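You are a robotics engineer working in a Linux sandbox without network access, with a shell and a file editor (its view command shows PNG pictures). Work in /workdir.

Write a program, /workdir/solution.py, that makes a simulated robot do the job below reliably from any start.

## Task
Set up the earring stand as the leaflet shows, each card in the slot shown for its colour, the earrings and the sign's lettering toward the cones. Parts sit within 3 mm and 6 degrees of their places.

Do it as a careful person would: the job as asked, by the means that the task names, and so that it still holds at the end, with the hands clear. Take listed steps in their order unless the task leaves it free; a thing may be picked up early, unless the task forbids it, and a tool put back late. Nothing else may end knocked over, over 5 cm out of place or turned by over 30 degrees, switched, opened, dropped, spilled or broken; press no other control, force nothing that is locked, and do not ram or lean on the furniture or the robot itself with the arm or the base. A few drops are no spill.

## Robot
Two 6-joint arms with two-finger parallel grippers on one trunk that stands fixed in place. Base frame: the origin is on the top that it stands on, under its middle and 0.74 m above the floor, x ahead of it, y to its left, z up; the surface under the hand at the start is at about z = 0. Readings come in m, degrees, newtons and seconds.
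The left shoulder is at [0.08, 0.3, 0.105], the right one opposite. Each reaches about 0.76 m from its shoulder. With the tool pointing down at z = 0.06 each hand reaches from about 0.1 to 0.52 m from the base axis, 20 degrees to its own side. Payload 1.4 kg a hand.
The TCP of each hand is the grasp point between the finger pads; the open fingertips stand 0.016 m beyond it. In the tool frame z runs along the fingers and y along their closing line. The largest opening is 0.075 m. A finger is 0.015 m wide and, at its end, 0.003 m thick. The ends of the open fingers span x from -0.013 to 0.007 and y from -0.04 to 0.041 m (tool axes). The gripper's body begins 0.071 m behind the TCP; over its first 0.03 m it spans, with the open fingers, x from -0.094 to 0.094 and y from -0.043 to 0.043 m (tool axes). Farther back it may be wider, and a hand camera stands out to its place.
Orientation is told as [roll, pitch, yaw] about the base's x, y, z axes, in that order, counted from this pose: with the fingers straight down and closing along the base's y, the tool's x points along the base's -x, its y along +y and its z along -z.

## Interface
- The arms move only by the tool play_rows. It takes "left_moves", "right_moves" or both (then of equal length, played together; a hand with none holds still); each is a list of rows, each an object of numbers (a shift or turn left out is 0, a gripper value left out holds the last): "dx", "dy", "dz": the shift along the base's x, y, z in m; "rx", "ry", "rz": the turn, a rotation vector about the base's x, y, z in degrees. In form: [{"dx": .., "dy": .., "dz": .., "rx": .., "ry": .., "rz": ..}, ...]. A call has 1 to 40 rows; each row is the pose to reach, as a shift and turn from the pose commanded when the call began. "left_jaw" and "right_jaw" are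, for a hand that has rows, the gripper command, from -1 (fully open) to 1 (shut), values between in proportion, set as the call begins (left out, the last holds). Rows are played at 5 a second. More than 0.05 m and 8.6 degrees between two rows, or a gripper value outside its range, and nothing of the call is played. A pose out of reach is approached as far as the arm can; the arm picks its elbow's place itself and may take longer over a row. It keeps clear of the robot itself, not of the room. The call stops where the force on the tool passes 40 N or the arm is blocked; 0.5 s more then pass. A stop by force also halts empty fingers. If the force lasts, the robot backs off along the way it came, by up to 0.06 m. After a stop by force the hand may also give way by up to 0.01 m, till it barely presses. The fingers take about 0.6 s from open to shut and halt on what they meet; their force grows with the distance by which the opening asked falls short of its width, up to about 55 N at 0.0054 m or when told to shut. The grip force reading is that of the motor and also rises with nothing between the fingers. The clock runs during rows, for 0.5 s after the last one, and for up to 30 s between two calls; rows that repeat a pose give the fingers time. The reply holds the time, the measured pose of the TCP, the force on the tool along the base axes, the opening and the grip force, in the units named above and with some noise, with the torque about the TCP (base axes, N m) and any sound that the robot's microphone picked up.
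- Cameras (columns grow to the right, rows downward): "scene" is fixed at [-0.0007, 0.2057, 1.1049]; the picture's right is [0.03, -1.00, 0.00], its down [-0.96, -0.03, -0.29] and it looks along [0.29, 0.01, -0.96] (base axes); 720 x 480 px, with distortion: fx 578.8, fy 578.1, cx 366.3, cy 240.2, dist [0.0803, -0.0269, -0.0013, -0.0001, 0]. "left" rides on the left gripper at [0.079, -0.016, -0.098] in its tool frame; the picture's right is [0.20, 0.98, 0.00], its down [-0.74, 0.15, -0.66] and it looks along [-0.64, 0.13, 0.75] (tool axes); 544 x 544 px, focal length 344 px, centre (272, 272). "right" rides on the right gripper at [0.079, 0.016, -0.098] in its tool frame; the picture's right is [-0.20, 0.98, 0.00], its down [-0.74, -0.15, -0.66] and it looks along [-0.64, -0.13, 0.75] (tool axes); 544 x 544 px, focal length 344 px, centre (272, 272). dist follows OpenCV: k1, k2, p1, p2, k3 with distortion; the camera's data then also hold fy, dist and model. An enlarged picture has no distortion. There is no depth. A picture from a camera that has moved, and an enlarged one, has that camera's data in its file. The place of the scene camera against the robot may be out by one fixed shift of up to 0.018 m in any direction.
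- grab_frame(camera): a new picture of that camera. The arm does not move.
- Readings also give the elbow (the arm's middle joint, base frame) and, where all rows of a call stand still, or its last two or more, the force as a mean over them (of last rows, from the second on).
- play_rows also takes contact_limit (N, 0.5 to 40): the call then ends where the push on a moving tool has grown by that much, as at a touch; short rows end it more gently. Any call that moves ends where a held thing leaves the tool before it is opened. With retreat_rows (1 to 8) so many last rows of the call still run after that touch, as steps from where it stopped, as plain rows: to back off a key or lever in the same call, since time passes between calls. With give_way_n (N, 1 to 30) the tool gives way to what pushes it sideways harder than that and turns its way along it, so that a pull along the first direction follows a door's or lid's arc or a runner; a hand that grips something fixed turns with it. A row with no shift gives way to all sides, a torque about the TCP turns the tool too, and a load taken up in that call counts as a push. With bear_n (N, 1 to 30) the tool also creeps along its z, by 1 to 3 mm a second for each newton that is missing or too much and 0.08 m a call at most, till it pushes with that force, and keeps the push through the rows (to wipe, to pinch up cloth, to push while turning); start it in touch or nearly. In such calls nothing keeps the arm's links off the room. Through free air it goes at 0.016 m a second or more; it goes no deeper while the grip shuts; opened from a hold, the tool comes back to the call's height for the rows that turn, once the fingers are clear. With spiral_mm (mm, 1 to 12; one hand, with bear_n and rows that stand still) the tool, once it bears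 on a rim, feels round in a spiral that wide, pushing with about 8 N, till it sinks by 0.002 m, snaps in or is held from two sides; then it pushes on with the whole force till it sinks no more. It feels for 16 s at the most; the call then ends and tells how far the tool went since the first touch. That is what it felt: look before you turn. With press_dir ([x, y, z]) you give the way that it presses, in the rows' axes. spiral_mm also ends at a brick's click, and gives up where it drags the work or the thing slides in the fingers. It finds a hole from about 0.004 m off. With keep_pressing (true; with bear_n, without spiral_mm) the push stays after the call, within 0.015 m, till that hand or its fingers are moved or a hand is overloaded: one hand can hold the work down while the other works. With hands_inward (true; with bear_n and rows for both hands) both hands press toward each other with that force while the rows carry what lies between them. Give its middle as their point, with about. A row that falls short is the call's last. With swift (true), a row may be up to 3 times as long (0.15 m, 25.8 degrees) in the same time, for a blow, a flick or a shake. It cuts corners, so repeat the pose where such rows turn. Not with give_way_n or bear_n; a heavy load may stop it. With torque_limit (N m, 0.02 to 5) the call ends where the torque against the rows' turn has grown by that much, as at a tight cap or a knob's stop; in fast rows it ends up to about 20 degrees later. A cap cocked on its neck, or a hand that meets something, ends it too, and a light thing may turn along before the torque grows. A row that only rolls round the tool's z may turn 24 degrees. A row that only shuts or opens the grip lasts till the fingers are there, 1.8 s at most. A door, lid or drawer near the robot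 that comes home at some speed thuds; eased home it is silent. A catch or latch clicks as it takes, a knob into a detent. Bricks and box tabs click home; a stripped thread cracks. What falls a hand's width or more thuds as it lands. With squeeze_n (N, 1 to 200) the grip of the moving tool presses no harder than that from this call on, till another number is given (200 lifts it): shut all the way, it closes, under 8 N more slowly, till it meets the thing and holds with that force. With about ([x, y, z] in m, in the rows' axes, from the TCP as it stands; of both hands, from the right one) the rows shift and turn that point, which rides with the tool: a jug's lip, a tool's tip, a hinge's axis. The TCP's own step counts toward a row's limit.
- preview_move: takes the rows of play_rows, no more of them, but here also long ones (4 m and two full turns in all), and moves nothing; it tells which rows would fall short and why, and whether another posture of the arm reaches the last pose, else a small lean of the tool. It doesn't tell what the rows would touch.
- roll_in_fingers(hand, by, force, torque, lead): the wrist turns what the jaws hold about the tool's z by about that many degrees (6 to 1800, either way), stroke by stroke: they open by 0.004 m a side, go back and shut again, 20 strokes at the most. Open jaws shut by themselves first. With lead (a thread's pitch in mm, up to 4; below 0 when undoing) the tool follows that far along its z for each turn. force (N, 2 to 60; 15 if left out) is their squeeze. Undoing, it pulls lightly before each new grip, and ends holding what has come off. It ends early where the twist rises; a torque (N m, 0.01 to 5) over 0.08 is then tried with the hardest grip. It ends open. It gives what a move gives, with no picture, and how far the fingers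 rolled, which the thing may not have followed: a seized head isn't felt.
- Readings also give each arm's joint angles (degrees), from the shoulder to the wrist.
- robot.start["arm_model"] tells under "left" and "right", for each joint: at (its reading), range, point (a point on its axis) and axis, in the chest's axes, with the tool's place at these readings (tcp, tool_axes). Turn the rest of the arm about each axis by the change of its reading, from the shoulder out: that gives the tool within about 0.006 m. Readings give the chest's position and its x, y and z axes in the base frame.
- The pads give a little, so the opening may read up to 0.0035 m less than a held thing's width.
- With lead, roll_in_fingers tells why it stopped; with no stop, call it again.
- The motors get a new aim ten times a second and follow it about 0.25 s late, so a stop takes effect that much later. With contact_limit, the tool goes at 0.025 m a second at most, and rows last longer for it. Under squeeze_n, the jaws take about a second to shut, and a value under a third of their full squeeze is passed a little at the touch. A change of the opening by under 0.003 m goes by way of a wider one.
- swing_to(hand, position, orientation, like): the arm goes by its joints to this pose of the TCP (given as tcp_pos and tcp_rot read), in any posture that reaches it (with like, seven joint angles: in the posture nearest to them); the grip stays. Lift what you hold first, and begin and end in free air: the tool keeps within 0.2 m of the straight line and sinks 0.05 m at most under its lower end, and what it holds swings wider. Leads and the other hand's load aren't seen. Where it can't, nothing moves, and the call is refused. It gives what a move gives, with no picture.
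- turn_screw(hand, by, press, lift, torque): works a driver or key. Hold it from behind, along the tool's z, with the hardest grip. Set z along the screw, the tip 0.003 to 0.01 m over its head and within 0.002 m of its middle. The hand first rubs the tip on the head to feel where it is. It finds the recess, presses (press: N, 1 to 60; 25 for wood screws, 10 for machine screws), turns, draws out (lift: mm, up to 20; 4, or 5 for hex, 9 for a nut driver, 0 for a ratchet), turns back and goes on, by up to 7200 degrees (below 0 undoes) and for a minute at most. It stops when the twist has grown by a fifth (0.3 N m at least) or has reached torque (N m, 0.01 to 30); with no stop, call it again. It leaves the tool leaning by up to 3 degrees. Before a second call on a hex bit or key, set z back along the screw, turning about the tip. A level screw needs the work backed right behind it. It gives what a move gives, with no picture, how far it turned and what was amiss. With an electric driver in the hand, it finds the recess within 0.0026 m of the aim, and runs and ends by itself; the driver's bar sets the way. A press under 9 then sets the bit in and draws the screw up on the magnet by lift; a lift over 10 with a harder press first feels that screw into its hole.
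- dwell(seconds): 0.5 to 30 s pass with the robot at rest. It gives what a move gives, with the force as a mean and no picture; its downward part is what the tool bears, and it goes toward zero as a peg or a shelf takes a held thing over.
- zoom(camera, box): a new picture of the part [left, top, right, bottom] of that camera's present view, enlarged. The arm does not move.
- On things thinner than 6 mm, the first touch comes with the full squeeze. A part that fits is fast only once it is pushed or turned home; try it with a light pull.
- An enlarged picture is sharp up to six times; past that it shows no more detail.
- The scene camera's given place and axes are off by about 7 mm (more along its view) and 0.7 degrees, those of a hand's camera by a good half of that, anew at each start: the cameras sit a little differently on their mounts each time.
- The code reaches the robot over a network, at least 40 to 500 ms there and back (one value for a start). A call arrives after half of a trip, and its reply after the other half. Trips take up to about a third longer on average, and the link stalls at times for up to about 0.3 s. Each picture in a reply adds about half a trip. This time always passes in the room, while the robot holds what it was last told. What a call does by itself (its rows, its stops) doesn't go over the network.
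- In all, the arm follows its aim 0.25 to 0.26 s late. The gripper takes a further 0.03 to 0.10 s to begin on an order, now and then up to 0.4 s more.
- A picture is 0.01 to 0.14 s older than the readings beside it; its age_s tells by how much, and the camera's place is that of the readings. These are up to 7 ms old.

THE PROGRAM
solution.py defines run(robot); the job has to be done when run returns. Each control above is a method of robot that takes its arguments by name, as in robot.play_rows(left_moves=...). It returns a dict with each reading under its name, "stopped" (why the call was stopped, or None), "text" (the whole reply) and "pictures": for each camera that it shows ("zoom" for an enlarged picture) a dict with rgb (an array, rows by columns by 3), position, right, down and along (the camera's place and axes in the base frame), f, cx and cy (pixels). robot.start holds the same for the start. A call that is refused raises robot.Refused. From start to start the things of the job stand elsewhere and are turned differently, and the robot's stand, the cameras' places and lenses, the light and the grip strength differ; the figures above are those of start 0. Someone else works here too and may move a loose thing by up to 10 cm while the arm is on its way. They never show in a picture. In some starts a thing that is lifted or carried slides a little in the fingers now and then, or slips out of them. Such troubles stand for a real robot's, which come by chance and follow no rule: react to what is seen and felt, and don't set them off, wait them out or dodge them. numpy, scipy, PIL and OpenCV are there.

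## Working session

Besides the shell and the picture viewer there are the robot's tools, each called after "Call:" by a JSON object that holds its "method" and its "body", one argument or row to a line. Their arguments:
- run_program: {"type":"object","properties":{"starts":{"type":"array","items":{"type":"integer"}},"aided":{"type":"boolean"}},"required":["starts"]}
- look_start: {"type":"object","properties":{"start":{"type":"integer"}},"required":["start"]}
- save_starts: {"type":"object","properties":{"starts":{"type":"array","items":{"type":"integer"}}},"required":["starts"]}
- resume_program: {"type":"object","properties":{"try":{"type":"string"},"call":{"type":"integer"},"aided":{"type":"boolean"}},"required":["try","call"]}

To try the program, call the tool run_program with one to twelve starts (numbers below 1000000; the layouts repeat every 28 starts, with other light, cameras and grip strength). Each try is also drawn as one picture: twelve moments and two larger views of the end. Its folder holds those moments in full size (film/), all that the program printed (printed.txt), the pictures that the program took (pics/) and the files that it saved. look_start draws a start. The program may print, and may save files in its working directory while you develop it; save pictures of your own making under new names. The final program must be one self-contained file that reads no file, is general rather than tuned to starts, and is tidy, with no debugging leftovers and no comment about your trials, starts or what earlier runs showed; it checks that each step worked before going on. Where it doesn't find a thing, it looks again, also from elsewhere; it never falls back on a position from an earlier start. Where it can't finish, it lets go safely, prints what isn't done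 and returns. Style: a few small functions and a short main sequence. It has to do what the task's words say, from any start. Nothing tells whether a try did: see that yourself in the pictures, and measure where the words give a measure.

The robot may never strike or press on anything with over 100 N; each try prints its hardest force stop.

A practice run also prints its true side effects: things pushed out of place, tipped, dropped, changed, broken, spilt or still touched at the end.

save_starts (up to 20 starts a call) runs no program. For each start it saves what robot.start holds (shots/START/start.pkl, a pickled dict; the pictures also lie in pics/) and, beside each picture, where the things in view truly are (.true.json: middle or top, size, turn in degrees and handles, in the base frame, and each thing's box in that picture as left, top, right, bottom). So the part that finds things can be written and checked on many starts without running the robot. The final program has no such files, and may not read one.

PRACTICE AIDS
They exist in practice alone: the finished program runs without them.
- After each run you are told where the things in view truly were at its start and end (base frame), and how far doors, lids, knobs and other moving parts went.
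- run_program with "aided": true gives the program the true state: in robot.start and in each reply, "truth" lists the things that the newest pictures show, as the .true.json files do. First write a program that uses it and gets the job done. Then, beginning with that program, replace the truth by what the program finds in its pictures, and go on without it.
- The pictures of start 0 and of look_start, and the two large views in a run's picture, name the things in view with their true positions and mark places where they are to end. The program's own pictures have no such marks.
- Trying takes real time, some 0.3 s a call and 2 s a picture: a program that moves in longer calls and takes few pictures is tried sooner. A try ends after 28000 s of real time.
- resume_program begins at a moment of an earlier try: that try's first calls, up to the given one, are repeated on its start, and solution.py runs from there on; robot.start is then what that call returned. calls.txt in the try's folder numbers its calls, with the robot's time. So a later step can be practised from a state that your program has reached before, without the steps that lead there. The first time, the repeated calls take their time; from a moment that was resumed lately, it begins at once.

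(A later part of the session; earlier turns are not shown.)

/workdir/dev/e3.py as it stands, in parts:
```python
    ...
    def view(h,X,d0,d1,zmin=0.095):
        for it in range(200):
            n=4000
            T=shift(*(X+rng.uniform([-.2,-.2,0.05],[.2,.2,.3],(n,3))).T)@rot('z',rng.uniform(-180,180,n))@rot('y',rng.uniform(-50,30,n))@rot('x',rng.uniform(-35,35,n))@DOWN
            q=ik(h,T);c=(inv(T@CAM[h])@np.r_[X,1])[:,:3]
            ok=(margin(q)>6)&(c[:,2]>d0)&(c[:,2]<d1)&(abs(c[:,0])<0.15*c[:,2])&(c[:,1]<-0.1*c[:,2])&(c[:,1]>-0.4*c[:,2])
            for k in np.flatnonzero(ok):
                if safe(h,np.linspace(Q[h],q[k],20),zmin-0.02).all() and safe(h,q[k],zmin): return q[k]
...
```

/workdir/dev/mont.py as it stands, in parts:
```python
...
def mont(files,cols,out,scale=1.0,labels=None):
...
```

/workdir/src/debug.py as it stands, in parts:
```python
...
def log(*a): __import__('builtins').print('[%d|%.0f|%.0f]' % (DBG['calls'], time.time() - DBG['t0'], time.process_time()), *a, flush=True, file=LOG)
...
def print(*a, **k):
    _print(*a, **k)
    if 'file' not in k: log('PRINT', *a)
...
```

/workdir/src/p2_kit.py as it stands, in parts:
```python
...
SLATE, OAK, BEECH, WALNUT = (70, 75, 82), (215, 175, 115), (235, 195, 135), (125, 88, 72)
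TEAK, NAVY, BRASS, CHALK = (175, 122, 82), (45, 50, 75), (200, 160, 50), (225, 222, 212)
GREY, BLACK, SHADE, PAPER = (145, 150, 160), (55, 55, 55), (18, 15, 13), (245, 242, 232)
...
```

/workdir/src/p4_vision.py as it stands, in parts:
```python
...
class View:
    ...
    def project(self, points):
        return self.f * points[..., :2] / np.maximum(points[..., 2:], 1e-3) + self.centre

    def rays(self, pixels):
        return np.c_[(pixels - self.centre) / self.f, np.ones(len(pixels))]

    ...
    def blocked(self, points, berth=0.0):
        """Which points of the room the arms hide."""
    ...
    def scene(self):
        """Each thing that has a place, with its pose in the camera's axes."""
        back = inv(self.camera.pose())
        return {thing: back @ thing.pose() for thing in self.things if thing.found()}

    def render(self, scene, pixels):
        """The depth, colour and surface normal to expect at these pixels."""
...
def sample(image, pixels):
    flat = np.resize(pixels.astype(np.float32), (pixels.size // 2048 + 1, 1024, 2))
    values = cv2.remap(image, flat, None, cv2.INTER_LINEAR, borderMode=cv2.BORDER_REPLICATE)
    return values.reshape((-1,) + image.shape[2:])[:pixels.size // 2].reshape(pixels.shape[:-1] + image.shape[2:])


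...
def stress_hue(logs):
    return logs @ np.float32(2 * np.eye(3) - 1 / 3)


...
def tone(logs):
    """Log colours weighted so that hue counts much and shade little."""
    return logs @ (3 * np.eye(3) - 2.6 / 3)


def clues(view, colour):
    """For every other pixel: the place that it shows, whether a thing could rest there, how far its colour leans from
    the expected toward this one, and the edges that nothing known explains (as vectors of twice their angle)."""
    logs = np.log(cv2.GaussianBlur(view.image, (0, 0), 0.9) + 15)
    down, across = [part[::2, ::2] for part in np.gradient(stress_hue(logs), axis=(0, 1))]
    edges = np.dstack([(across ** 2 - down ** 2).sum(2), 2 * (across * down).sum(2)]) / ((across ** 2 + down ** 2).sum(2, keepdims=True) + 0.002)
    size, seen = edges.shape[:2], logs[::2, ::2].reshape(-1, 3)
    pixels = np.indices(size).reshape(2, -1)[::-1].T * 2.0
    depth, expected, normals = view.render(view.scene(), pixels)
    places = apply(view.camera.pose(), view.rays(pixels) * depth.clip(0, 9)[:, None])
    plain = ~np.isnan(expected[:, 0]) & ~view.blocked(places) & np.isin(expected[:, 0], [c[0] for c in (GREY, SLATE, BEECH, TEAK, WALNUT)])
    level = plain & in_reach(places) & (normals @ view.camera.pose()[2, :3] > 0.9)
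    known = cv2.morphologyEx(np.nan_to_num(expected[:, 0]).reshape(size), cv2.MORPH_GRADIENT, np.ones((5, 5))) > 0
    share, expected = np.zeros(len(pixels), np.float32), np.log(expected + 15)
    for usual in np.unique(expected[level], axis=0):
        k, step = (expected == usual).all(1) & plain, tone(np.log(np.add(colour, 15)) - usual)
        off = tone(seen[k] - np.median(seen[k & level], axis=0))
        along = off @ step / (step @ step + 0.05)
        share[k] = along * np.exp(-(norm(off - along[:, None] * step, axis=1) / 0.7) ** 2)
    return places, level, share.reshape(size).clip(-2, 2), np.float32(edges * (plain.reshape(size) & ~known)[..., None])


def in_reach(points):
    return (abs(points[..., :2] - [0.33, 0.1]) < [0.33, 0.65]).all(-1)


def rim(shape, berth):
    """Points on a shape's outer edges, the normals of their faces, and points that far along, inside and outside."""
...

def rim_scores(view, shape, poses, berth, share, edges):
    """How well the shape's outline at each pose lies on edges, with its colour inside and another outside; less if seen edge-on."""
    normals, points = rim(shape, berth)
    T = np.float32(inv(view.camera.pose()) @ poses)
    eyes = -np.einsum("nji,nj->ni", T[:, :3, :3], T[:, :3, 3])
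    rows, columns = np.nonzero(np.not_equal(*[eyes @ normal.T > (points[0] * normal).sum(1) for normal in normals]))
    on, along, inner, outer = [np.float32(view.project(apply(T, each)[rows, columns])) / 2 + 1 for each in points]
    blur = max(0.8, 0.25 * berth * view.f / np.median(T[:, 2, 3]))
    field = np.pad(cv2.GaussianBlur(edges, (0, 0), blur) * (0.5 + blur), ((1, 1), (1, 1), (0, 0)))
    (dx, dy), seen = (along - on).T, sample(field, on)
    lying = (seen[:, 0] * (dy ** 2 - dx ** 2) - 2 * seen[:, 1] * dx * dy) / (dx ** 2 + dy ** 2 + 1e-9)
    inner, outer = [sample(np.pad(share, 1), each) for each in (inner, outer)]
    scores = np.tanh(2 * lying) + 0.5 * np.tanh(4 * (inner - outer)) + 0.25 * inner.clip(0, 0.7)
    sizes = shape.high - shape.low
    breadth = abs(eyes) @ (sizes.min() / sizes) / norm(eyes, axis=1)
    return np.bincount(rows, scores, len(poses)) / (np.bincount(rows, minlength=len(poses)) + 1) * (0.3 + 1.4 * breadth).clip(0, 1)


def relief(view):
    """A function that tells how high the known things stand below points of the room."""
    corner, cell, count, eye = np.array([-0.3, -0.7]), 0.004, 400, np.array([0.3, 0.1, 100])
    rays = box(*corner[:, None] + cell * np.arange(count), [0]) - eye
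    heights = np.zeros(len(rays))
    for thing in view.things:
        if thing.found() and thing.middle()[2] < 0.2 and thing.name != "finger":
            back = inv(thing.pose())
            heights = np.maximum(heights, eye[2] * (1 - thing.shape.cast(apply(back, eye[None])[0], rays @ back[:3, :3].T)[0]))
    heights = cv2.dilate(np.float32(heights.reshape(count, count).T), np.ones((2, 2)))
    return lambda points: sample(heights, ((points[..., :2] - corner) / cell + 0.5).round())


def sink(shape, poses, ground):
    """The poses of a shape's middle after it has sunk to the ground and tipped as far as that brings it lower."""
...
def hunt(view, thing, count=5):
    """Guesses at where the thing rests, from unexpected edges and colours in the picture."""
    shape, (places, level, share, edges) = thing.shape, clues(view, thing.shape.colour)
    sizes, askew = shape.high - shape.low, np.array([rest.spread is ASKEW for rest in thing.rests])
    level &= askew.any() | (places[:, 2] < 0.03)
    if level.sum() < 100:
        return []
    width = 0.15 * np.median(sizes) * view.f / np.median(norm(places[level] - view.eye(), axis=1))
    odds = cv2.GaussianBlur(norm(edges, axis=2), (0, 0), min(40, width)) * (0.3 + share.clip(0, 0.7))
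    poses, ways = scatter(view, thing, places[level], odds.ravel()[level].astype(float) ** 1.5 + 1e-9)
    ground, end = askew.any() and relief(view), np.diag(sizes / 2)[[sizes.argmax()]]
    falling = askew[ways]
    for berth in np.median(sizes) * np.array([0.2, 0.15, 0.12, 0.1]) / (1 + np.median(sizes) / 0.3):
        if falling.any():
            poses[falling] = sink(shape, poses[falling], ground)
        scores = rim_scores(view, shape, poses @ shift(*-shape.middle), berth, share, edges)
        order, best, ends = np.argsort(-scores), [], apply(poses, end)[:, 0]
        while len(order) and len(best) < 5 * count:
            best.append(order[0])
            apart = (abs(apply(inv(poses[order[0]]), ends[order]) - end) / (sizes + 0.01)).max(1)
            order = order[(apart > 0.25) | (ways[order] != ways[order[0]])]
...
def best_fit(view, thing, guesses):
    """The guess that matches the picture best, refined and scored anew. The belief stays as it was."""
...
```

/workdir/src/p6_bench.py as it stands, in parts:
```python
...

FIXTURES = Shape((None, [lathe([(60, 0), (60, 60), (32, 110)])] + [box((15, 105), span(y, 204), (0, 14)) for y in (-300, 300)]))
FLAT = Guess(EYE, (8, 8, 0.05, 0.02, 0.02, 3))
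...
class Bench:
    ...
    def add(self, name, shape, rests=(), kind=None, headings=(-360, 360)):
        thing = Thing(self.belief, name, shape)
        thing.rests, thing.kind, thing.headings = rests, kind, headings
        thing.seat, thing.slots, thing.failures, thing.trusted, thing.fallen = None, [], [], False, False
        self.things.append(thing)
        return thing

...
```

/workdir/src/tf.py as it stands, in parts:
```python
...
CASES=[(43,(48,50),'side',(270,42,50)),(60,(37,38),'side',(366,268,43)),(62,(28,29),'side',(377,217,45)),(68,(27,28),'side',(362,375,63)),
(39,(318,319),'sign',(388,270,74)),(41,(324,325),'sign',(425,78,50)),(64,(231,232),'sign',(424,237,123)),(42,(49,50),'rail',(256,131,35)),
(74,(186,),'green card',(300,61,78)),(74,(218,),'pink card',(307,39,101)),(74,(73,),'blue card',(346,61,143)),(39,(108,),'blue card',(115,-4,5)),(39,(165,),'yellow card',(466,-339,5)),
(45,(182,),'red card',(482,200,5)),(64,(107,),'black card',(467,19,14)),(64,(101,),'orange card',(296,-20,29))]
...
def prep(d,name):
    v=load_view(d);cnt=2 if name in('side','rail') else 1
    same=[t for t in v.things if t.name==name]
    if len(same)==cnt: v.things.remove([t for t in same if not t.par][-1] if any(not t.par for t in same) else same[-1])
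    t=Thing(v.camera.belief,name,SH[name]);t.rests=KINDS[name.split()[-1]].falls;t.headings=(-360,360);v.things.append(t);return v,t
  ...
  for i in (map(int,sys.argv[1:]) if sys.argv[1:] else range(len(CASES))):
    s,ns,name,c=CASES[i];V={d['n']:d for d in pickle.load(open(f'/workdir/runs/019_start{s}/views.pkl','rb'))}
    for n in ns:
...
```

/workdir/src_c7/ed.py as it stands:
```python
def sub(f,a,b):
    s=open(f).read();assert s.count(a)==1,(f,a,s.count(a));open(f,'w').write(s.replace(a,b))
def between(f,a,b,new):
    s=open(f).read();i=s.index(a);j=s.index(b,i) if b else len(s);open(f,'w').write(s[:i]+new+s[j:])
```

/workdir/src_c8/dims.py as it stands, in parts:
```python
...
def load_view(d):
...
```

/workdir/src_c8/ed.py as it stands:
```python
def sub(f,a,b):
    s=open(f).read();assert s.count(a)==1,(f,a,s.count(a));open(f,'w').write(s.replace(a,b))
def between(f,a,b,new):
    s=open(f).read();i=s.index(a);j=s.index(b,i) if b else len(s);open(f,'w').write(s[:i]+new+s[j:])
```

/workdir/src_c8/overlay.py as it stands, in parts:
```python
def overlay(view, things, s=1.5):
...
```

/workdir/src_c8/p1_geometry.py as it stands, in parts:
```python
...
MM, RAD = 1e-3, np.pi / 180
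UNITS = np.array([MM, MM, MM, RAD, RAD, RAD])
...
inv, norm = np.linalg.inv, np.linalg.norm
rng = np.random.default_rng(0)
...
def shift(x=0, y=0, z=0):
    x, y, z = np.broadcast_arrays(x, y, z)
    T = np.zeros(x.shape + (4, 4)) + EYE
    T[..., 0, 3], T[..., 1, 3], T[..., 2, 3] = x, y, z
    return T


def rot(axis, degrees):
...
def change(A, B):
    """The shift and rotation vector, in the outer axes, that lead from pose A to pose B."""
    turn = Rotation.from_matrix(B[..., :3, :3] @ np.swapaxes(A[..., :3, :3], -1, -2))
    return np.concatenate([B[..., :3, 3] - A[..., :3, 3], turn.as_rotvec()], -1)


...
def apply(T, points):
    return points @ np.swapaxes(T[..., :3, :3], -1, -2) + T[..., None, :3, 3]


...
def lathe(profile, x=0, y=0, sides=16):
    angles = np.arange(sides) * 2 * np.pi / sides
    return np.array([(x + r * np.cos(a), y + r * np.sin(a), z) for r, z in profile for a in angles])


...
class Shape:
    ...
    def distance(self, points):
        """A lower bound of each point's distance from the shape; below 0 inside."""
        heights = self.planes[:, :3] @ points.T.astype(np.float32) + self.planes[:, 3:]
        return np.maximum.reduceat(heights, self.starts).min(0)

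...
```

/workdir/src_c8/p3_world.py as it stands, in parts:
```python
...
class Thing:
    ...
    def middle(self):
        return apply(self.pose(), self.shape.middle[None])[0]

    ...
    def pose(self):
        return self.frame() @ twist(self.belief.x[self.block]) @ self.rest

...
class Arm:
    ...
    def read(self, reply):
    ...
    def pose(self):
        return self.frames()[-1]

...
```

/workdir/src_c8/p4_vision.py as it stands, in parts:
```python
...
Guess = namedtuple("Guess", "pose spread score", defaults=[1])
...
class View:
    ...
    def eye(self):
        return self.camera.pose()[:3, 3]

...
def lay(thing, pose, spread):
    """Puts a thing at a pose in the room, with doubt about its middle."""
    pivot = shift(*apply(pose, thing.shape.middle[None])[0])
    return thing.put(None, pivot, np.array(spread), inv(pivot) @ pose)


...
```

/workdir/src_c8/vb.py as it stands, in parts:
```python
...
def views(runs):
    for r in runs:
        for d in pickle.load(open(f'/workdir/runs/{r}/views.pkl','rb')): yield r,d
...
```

View /workdir/v/a.png

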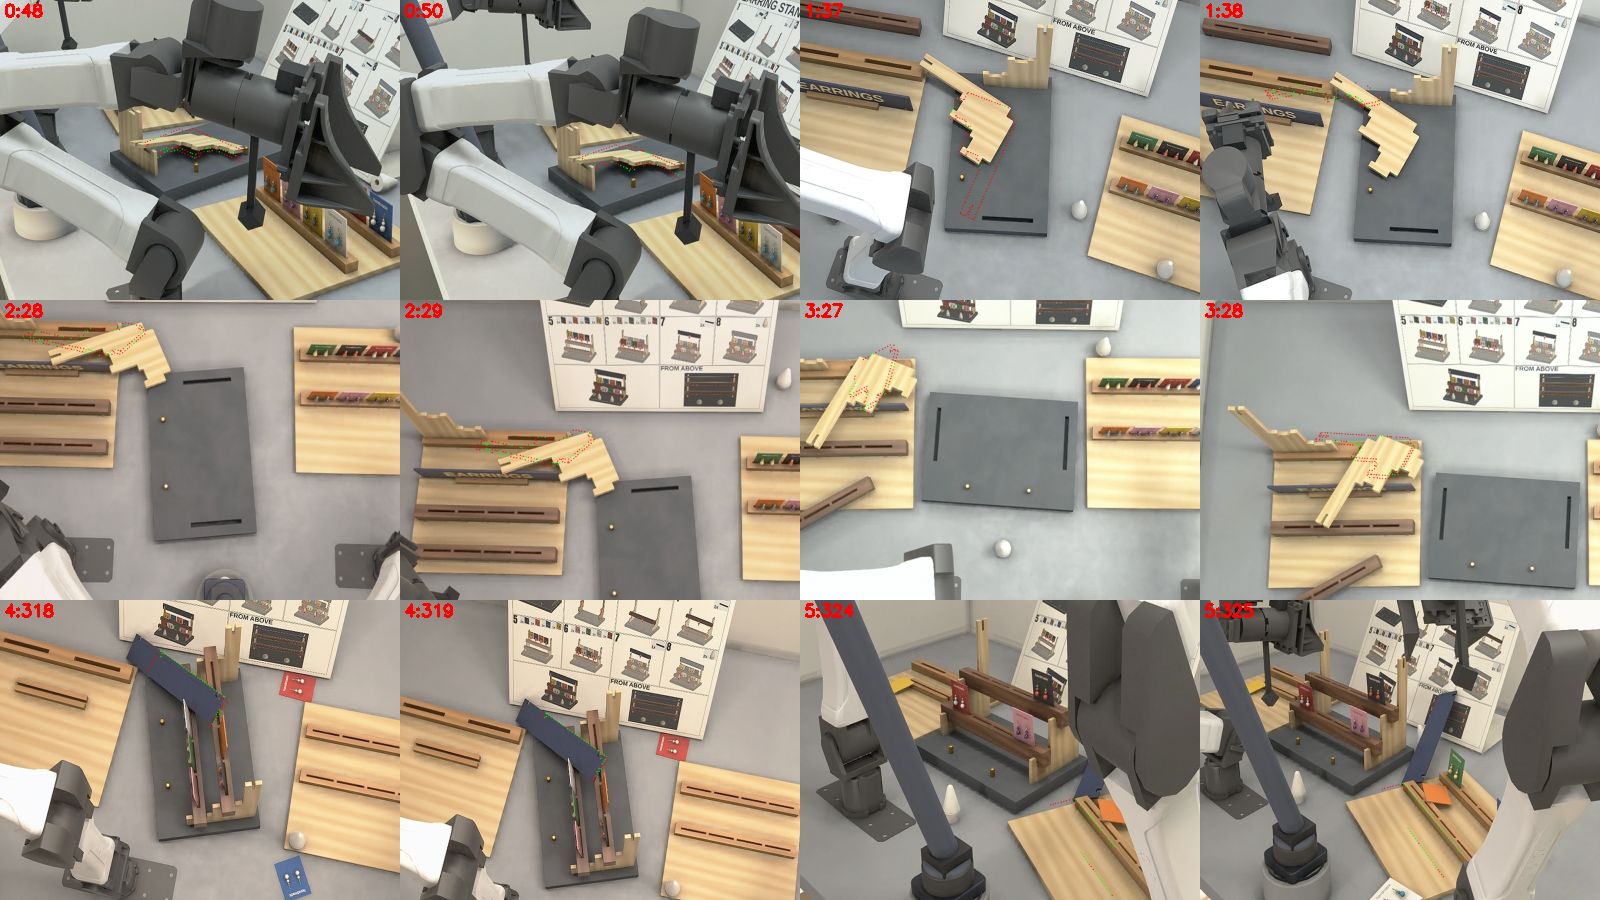

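```bash
cd /workdir/src; cat > tg.py <<'E'
exec(open('/workdir/src/tf.py').read())
TP={}
YAW={0:30,1:-65,2:-42,3:1,4:-125}
ims=[]
for i in (1,2,3,4,5,0):
    s,ns,name,c=CASES[i];V={d['n']:d for d in pickle.load(open(f'/workdir/runs/019_start{s}/views.pkl','rb'))}
    v,t=prep(V[ns[1]],name);sh=t.shape;pl,lv,share,edges=clues(v,sh.colour);sizes=sh.high-sh.low
    # brute force around the true centre
    P=shift(*(np.array(c)*1e-3+rng.normal(size=(30000,3))*.006).T);R=np.array([r.pose for r in t.rests])[rng.integers(len(t.rests),size=30000),:3,:3]
    P[:,:3,:3]=Rotation.from_rotvec(rng.normal(size=(30000,3))*[.25,.25,0]).as_matrix()@rot('z',rng.uniform(0,360,30000))[:,:3,:3]@R
    P=P@shift(*-sh.middle);sc=rim_scores(v,sh,P,.007,share,edges);k=np.argsort(-sc)[:12]
    f=best_fit(v,t,[Guess(P[j],ASKEW) for j in k]);TP[i]=f.pose
    B=np.median(sizes)*np.array([.2,.15,.12,.1,.06])/(1+np.median(sizes)/.3)
    S=sink(sh,(f.pose@shift(*sh.middle))[None],relief(v))[0]
    print(i,'fit %.2f'%f.score,(apply(f.pose,sh.middle[None])[0]*1e3-c).round(),[round(float(rim_scores(v,sh,f.pose[None],b,share,edges)[0]),2) for b in B],'sunk',(change(f.pose@shift(*sh.middle),S)/UNITS).round())
    lay(t,f.pose,ASKEW)
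    ims+=[cv2.resize(x,(400,300),interpolation=cv2.INTER_AREA) for x in (overlay(v,[t]),np.dstack([np.clip(share*150,0,255),np.clip(norm(edges,axis=2)*255,0,255),np.clip(-share*150,0,255)]).astype(np.uint8))]
pickle.dump(TP,open('/tmp/TP.pkl','wb'));mont(ims,4,'/workdir/v/a.png',1,['']*len(ims))
E
export OMP_NUM_THREADS=1; time python tg.py
```

```text
1 fit 0.93 [10.  5.  1.] [0.37, 0.42, 0.6, 0.62, 0.69] sunk [ -0.   1. -16.  -8.  -4.  -0.]
2 fit 0.36 [ 4. -0.  1.] [0.68, 0.66, 0.54, 0.62, 0.43] sunk [ -7.  -2. -17.  14. -35.  -1.]
3 fit 0.55 [-20.   1.  -1.] [0.34, 0.38, 0.24, 0.13, 0.38] sunk [  8.   1.  -9.  -0. -35.   2.]
4 fit 0.83 [-0.  3. -6.] [0.69, 0.73, 0.75, 0.77, 0.59] sunk [0. 0. 9. 0. 0. 0.]
5 fit 0.90 [ 10. -14.  -6.] [0.18, 0.24, 0.29, 0.31, 0.26] sunk [ 0.  0. 25.  4. -0.  2.]
0 fit 0.99 [ 3.  2. -2.] [0.55, 0.69, 0.71, 0.78, 0.58] sunk [0. 0. 2. 0. 0. 0.]
real	0m39.661s
user	0m36.923s
sys	0m2.455s
```

View /workdir/v/a.png

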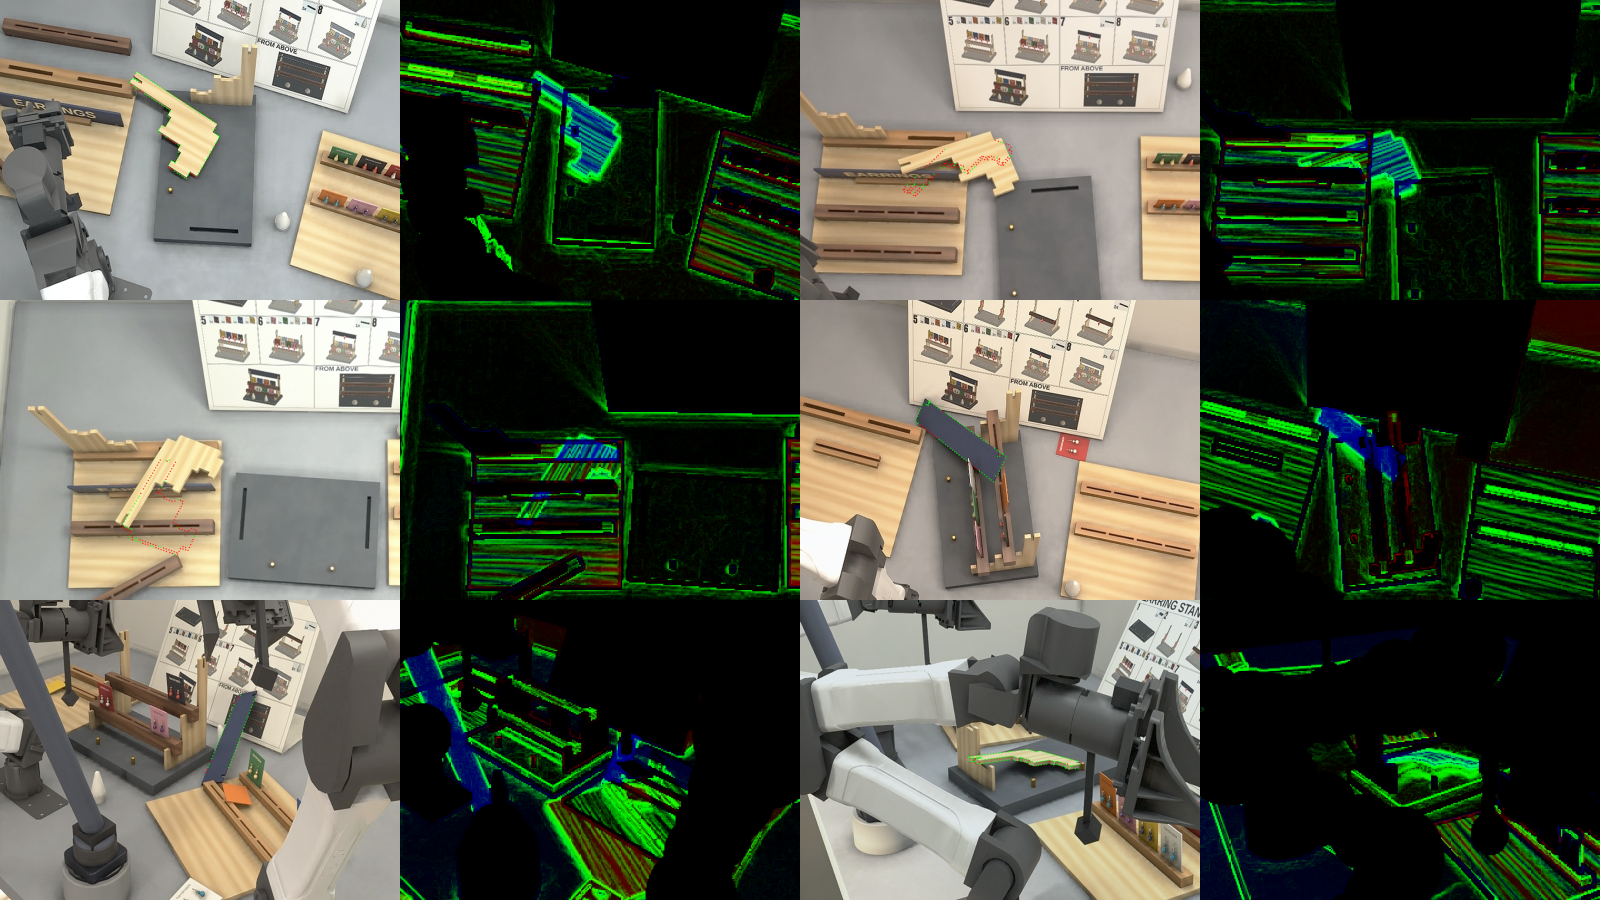

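```bash
cd /workdir/src; cat > /tmp/e4.py <<'E'
exec(open('ed.py').read())
between('p4_vision.py','def clues(','def in_reach(','''def clues(view, colour):
    """For every other pixel: the place that it shows, whether a thing could rest there, how far its colour leans from
    the expected toward this one, how much that proves, and the edges that nothing known explains (at twice their angle)."""
    logs, wanted = np.log(cv2.GaussianBlur(view.image, (0, 0), 0.9) + 15), np.log(np.add(colour, 15))
    down, across = [part[::2, ::2].reshape(-1, 3) for part in np.gradient(stress_hue(logs), axis=(0, 1))]
    size, seen = logs[::2, ::2].shape[:2], logs[::2, ::2].reshape(-1, 3)
    pixels = np.indices(size).reshape(2, -1)[::-1].T * 2.0
    depth, expected, normals = view.render(view.scene(), pixels)
    places = apply(view.camera.pose(), view.rays(pixels) * depth.clip(0, 9)[:, None])
    expected[view.blocked(places)] = np.nan
    plain = np.isin(expected[:, 0], [c[0] for c in (GREY, SLATE, BEECH, TEAK, WALNUT)])
    level = plain & in_reach(places) & (normals @ view.camera.pose()[2, :3] > 0.9)
    known = cv2.morphologyEx(np.nan_to_num(expected[:, 0]).reshape(size), cv2.MORPH_GRADIENT, np.ones((5, 5))).ravel() > 0
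    (share, proof), expected = np.zeros((2, len(pixels)), np.float32), np.log(expected + 15)
    for usual in np.unique(expected[~np.isnan(expected[:, 0])], axis=0):
        k, step = (expected == usual).all(1), tone(wanted - usual)
        off = tone(seen[k] - np.median(seen[k & level if level[k].any() else k], axis=0))
        along = off @ step / (step @ step + 0.05)
        share[k] = along * np.exp(-(norm(off - along[:, None] * step, axis=1) / 0.7) ** 2)
        proof[k] = (3 * share[k] - 1).clip(-1, 1) * (step @ step) / (step @ step + 0.3)
    faint = 0.002 + 0.01 * np.nan_to_num(norm(stress_hue(wanted - expected), axis=1) - 0.6).clip(0, None) ** 2
    edges = np.c_[(across ** 2 - down ** 2).sum(1), 2 * (across * down).sum(1)]
    edges *= (plain & ~known)[:, None] / ((across ** 2 + down ** 2).sum(1) + faint)[:, None]
    return places, level, *[np.float32(each).reshape(*size, *each.shape[1:]) for each in (share.clip(-2, 2), proof, edges)]


''')
sub('p4_vision.py','''    sizes = shape.high - shape.low
    breadth = abs(eyes) @ (sizes.min() / sizes) / norm(eyes, axis=1)
    return np.bincount(rows, scores, len(poses)) / (np.bincount(rows, minlength=len(poses)) + 1) * (0.3 + 1.4 * breadth).clip(0, 1)''',
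'''    return np.bincount(rows, scores, len(poses)) / (np.bincount(rows, minlength=len(poses)) + 1)


def cover_scores(view, shape, poses, proof):
    """How much proof of its colour the shape covers at each pose, and how broad a face it shows there."""
    T, sizes = np.float32(inv(view.camera.pose()) @ poses), shape.high - shape.low
    breadth = abs(np.einsum("nji,nj->ni", T[:, :3, :3], T[:, :3, 3])) @ (sizes.min() / sizes) / norm(T[:, :3, 3], axis=1)
    points = rng.uniform(shape.low, shape.high, (400, 3))
    pixels = view.project(apply(T, np.float32(points[shape.distance(points) < 0][:60]))) / 2 + 1
    return sample(np.pad(proof, 1), pixels).mean(1) * breadth, breadth''')
sub('p4_vision.py','; less if seen edge-on."""','."""')
sub('p4_vision.py','(places, level, share, edges) = thing.shape','(places, level, share, proof, edges) = thing.shape')
sub('p4_vision.py','''berth, share, edges)
        order, best''','''berth, share, edges)
        if askew.any():
            cover, breadth = cover_scores(view, shape, poses @ shift(*-shape.middle), proof)
            scores = scores * (0.3 + 1.4 * breadth).clip(0, 1) + cover
        order, best''')
sub('tg.py','pl,lv,share,edges=','pl,lv,share,proof,edges=')
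sub('tg.py','share,edges);k=','share,edges)+cover_scores(v,sh,P,proof)[0];k=')
sub('tg.py',"for b in B],","for b in B],cover_scores(v,sh,f.pose[None],proof),")
sub('tg.py','np.clip(share*150','np.clip(proof*250');sub('tg.py','np.clip(-share*150','np.clip(-proof*100')
E
python /tmp/e4.py; export OMP_NUM_THREADS=1; (python tf.py 0 1 2 3 4 5 > /tmp/tf.out 2>&1; cp /workdir/v/a.png /workdir/v/b.png) & sed -i 's#/workdir/v/a.png#/workdir/v/c.png#' tg.py; python tg.py; wait; cat /tmp/tf.out
```

```text
1 fit 0.95 [10.  5. -1.] [0.48, 0.52, 0.69, 0.71, 0.8] (array([0.8]), array([0.92])) sunk [ -0.   1. -14.  -8.  -4.  -0.]
2 fit 0.91 [-6.  3. -0.] [0.19, 0.34, 0.39, 0.31, 0.4] (array([0.41]), array([0.88])) sunk [ 3. -1.  8.  4. 12.  0.]
3 fit 0.56 [ 8. -4.  2.] [0.43, 0.41, 0.56, 0.46, 0.42] (array([-0.07]), array([0.67])) sunk [  6.   3.  -4.  10. -47.   5.]
4 fit 0.86 [-3.  3. -0.] [0.68, 0.75, 0.79, 0.81, 0.69] (array([0.48]), array([0.7])) sunk [-1.  0. 11.  7. 14. -2.]
5 fit 0.92 [ 10. -13.  -8.] [0.44, 0.41, 0.45, 0.46, 0.53] (array([0.35]), array([0.56])) sunk [ 0.  0. 24.  0. -5.  1.]
0 fit 0.99 [ 1. -3.  1.] [0.91, 1.12, 1.14, 1.24, 0.91] (array([0.16]), array([0.22])) sunk [-1.  1.  5. -4. -3. -0.]
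0 43 48 s side 7.4s 39:1.08a 43:1.07a 46:1.06 33:1.05a 40:1.03a => 0.52 [ 24.  27. -18.]
0 43 50 s side 7.4s 44:1.06 42:1.06a 9:1.01a 9:1.01a 29:0.99a => 0.98 [ 3.  1. -1.]
1 60 37 s side 6.8s 25:1.53 26:1.46a 25:1.46a 13:1.45a 15:1.42a => 0.96 [ 6.  3. 10.]
1 60 38 s side 7.0s 20:1.50a 27:1.50 22:1.50a 49:1.49 12:1.48a => 0.89 [11.  6. -2.]
2 62 28 s side 7.0s 58:1.03a 64:1.03a 42:1.03a 62:1.02a 84:1.01a => 0.50 [56. 25. 11.]
2 62 29 s side 7.7s 74:1.05a 48:1.03a 61:1.02a 94:1.02a 45:1.01a => 0.70 [ 66.  33. -56.]
3 68 27 s side 6.8s 83:0.72a 84:0.69a 70:0.69a 80:0.68a 75:0.67a => 0.52 [62. 32.  1.]
3 68 28 s side 6.7s 89:0.74a 97:0.70a 58:0.69a 67:0.68a 120:0.67a => 0.47 [56. 37. -6.]
4 39 318 s sign 6.2s 7:1.36a 12:1.35a 8:1.33a 9:1.27a 33:1.26a => 0.83 [-1.  3. -6.]
4 39 319 s sign 6.1s 19:1.25a 27:1.22a 23:1.22a 24:1.22a 11:1.22a => 0.82 [-6.  1.  8.]
5 41 324 s sign 6.1s 427:0.88a 619:0.86a 630:0.85a 448:0.83a 453:0.82a => 0.84 [-46. 626. -56.]
5 41 325 s sign 6.3s 545:1.00a 537:0.98a 547:0.97a 466:0.96a 536:0.95a => 0.52 [-149.  440.  -32.]
```

View /workdir/v/c.png

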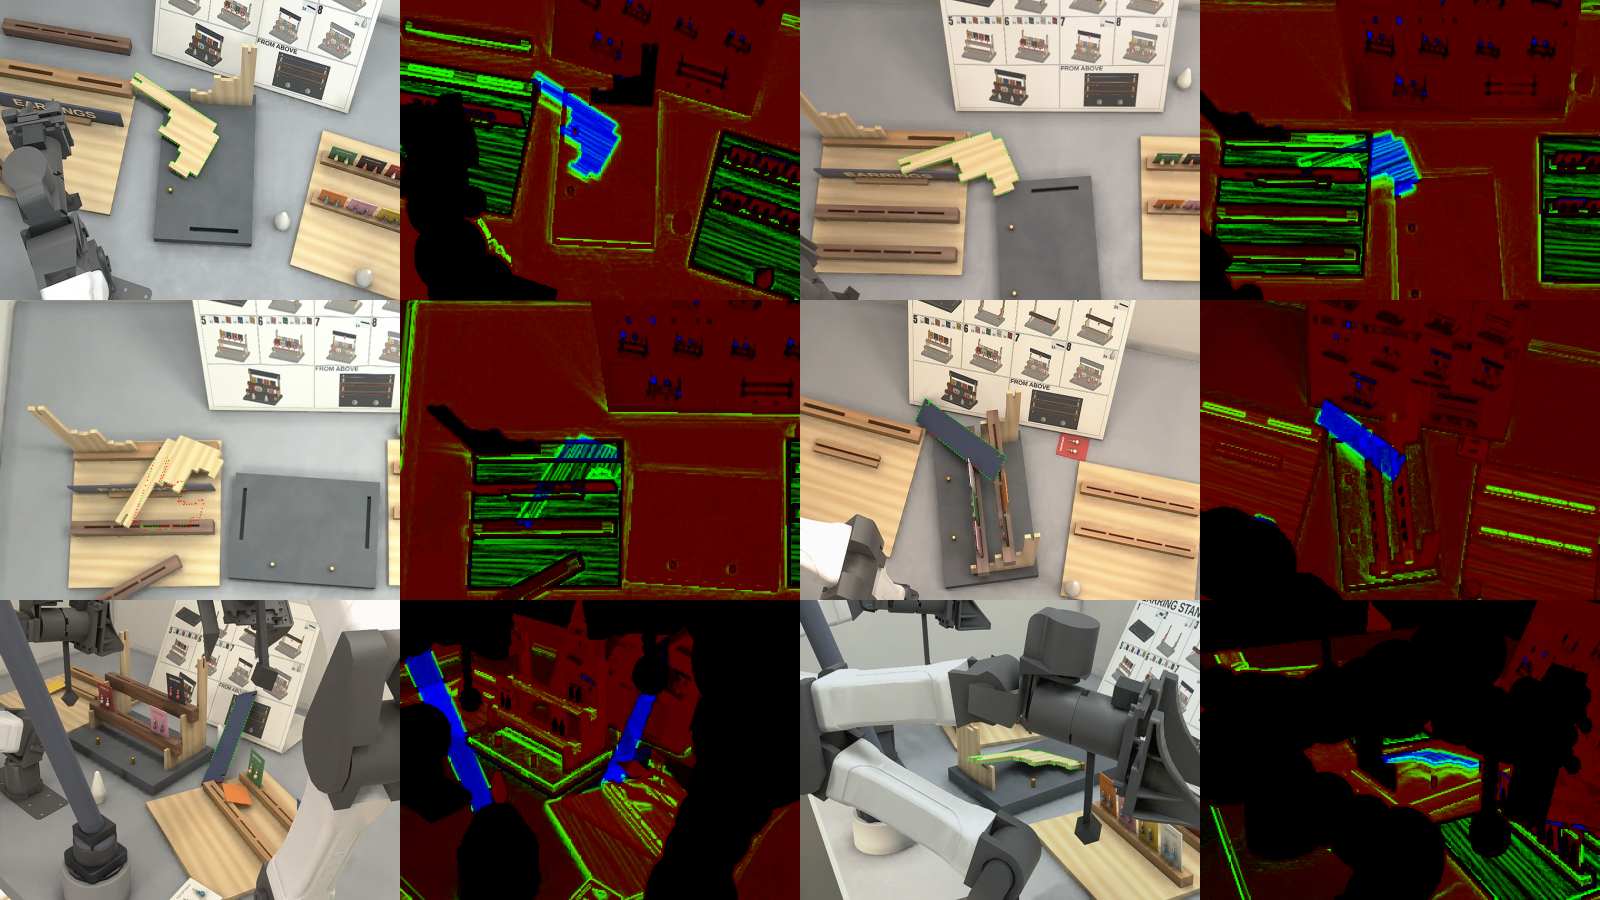

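```bash
cd /workdir/src; cat > /tmp/e5.py <<'E'
exec(open('ed.py').read())
sub('p6_bench.py','[lathe([(60, 0), (60, 60), (32, 110)])] + [box','[lathe([(60, 0), (60, 60), (32, 110)]), lathe([(20, 0), (20, 700)])]\n                  + [box')
sub('p4_vision.py','thing.middle()[2] < 0.2 and thing.name != "finger"','thing.parent not in view.arms')
sub('p4_vision.py','axis=1) / 0.7) ** 2)','axis=1) / max(0.7, 0.45 * norm(step))) ** 2)')
sub('p4_vision.py','''    falling = askew[ways]
''','''    falling, edges = askew[ways], edges - askew.any() * cv2.GaussianBlur(edges, (0, 0), 12)
''')
sub('tf.py',"v=load_view(d);","v=load_view(d);v.arms=v.arms+[];[setattr(t,'pivot',None) for t in v.things if t.par in('left','right')];")
E
python /tmp/e5.py; export OMP_NUM_THREADS=1; (python tf.py 2 3 5 0 1 > /tmp/tf.out 2>&1; cp /workdir/v/a.png /workdir/v/b.png) & python tg.py; wait; cat /tmp/tf.out
```

```text
1 fit 0.95 [10.  5. -1.] [0.48, 0.52, 0.69, 0.71, 0.8] (array([0.78]), array([0.92])) sunk [ -0.   1. -14.  -8.  -4.  -0.]
2 fit 0.94 [-4.  3. -4.] [0.17, 0.35, 0.39, 0.32, 0.39] (array([0.38]), array([0.88])) sunk [ 4. -1. 15.  4. 15.  0.]
3 fit 0.56 [11.  0. -2.] [0.39, 0.37, 0.48, 0.41, 0.4] (array([-0.07]), array([0.72])) sunk [  4.   2.   1.  11. -44.   2.]
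4 fit 0.84 [-4.  2.  2.] [0.68, 0.75, 0.79, 0.81, 0.69] (array([0.5]), array([0.7])) sunk [-0.  0.  8.  4. 11. -2.]
5 fit 0.94 [  6. -18.  -0.] [0.31, 0.27, 0.29, 0.31, 0.52] (array([0.24]), array([0.6])) sunk [ 0. -0. 14. -1. -1.  1.]
0 fit 0.99 [ 0. -5.  1.] [0.91, 1.12, 1.13, 1.24, 0.91] (array([0.15]), array([0.22])) sunk [-0.  1.  4. -5. -2.  0.]
2 62 28 s side 5.9s 53:1.05a 54:1.04a 4:1.02a 18:1.01a 46:1.01a => 0.89 [-5.  3. -2.]
2 62 29 s side 7.3s 33:0.95a 17:0.94a 17:0.92a 6:0.92a 10:0.92a => 0.90 [-3.  4. -7.]
3 68 27 s side 6.7s 7:0.59a 13:0.59a 3:0.58a 5:0.57a 10:0.56a => 0.82 [ 5.  4. -3.]
3 68 28 s side 6.9s 78:0.53a 78:0.49a 87:0.47a 90:0.44a 80:0.44a => 0.31 [ 33. -70.   4.]
5 41 324 s sign 7.0s 436:0.85a 450:0.83a 437:0.82a 441:0.82a 438:0.82a => 0.70 [-168.  403.  -33.]
5 41 325 s sign 5.4s 391:0.97a 380:0.96a 481:0.94a 395:0.93a 479:0.91a => 0.58 [-213.  327.  -24.]
0 43 48 s side 5.2s 9:0.86a 9:0.84a 19:0.81a 8:0.80a 42:0.77a => 0.99 [-1. -7.  3.]
0 43 50 s side 6.0s 5:0.83a 7:0.82a 16:0.78a 16:0.75a 15:0.74a => 0.98 [ 4.  1. -2.]
1 60 37 s side 7.3s 47:1.64a 48:1.59a 61:1.58a 27:1.57a 27:1.57 => 0.96 [ 31.  15. -51.]
1 60 38 s side 6.7s 51:1.60 10:1.58a 26:1.56 12:1.55a 28:1.53a => 0.92 [8. 3. 9.]
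```

View /workdir/v/b.png

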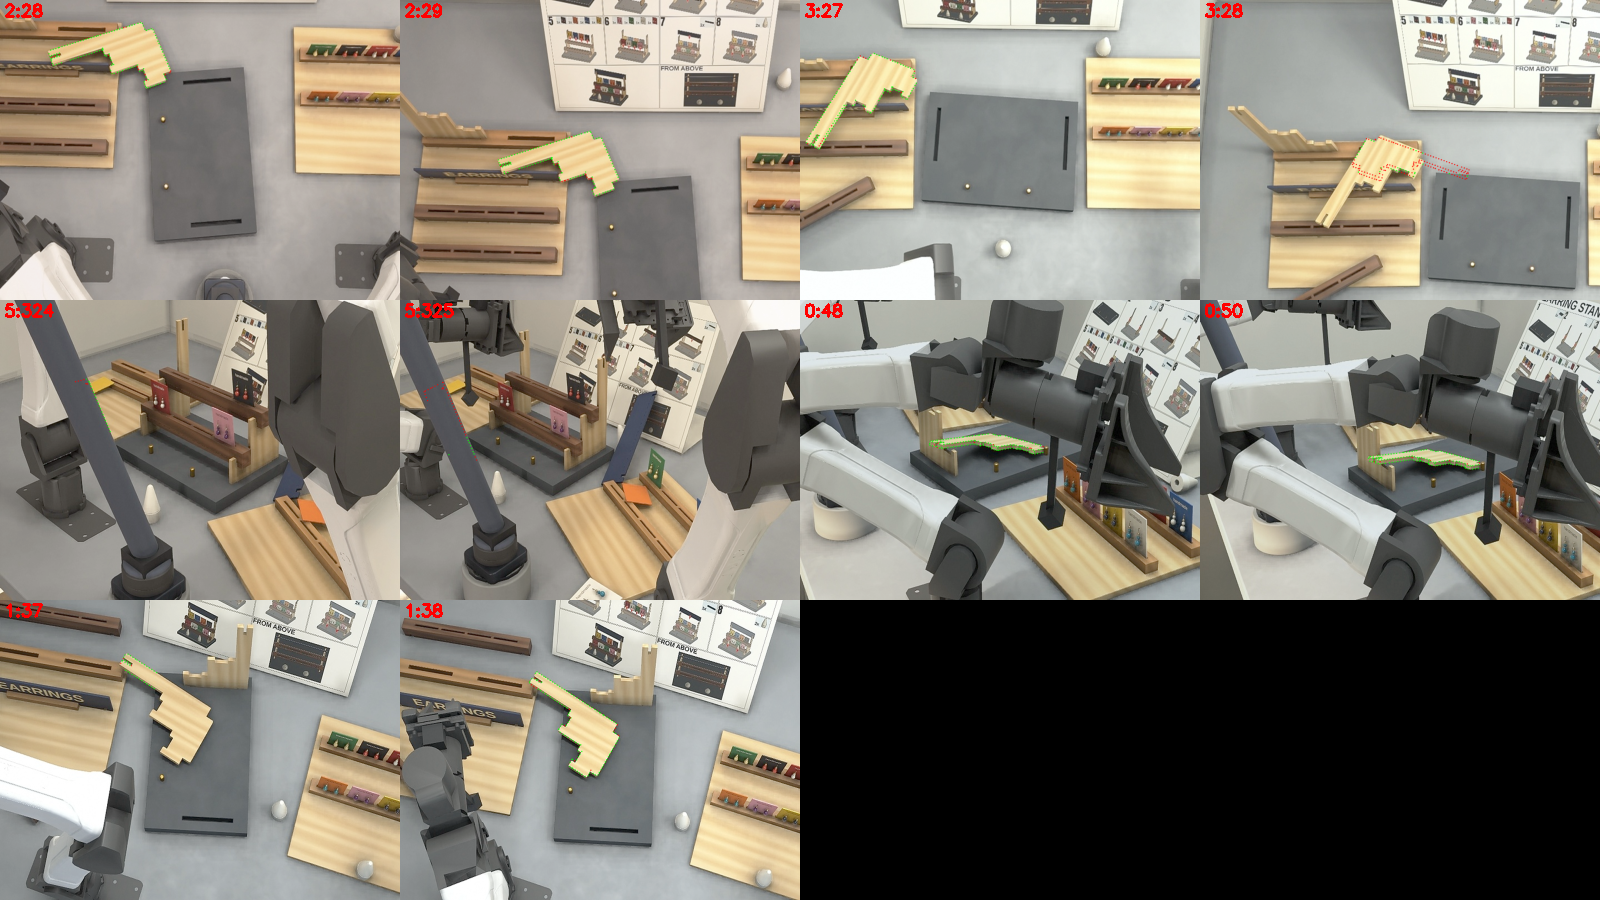

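```bash
cd /workdir/src; cat > /tmp/p.py <<'E'
exec(open('/workdir/src/tf.py').read())
ims=[]
for s,n in ((41,325),(43,50),(62,28)):
    V={d['n']:d for d in pickle.load(open(f'/workdir/runs/019_start{s}/views.pkl','rb'))};v=load_view(V[n]);print(v.eye())
    im=v.image.astype(np.uint8)[...,::-1].copy()
    for p in v.project(apply(inv(v.camera.pose()),lathe([(20,z) for z in range(0,800,100)])*MM)): cv2.circle(im,tuple(np.clip(p,-999,9999).astype(int).tolist()),2,(0,255,255),-1)
    ims.append(cv2.resize(im,(540,400)))
mont(ims,3,'/workdir/v/a.png',1,['']*3)
E
python /tmp/p.py
```

```text
[-0.4  -0.51  0.55]
[-0.2  -0.96  0.51]
[0.02 0.03 1.04]
```

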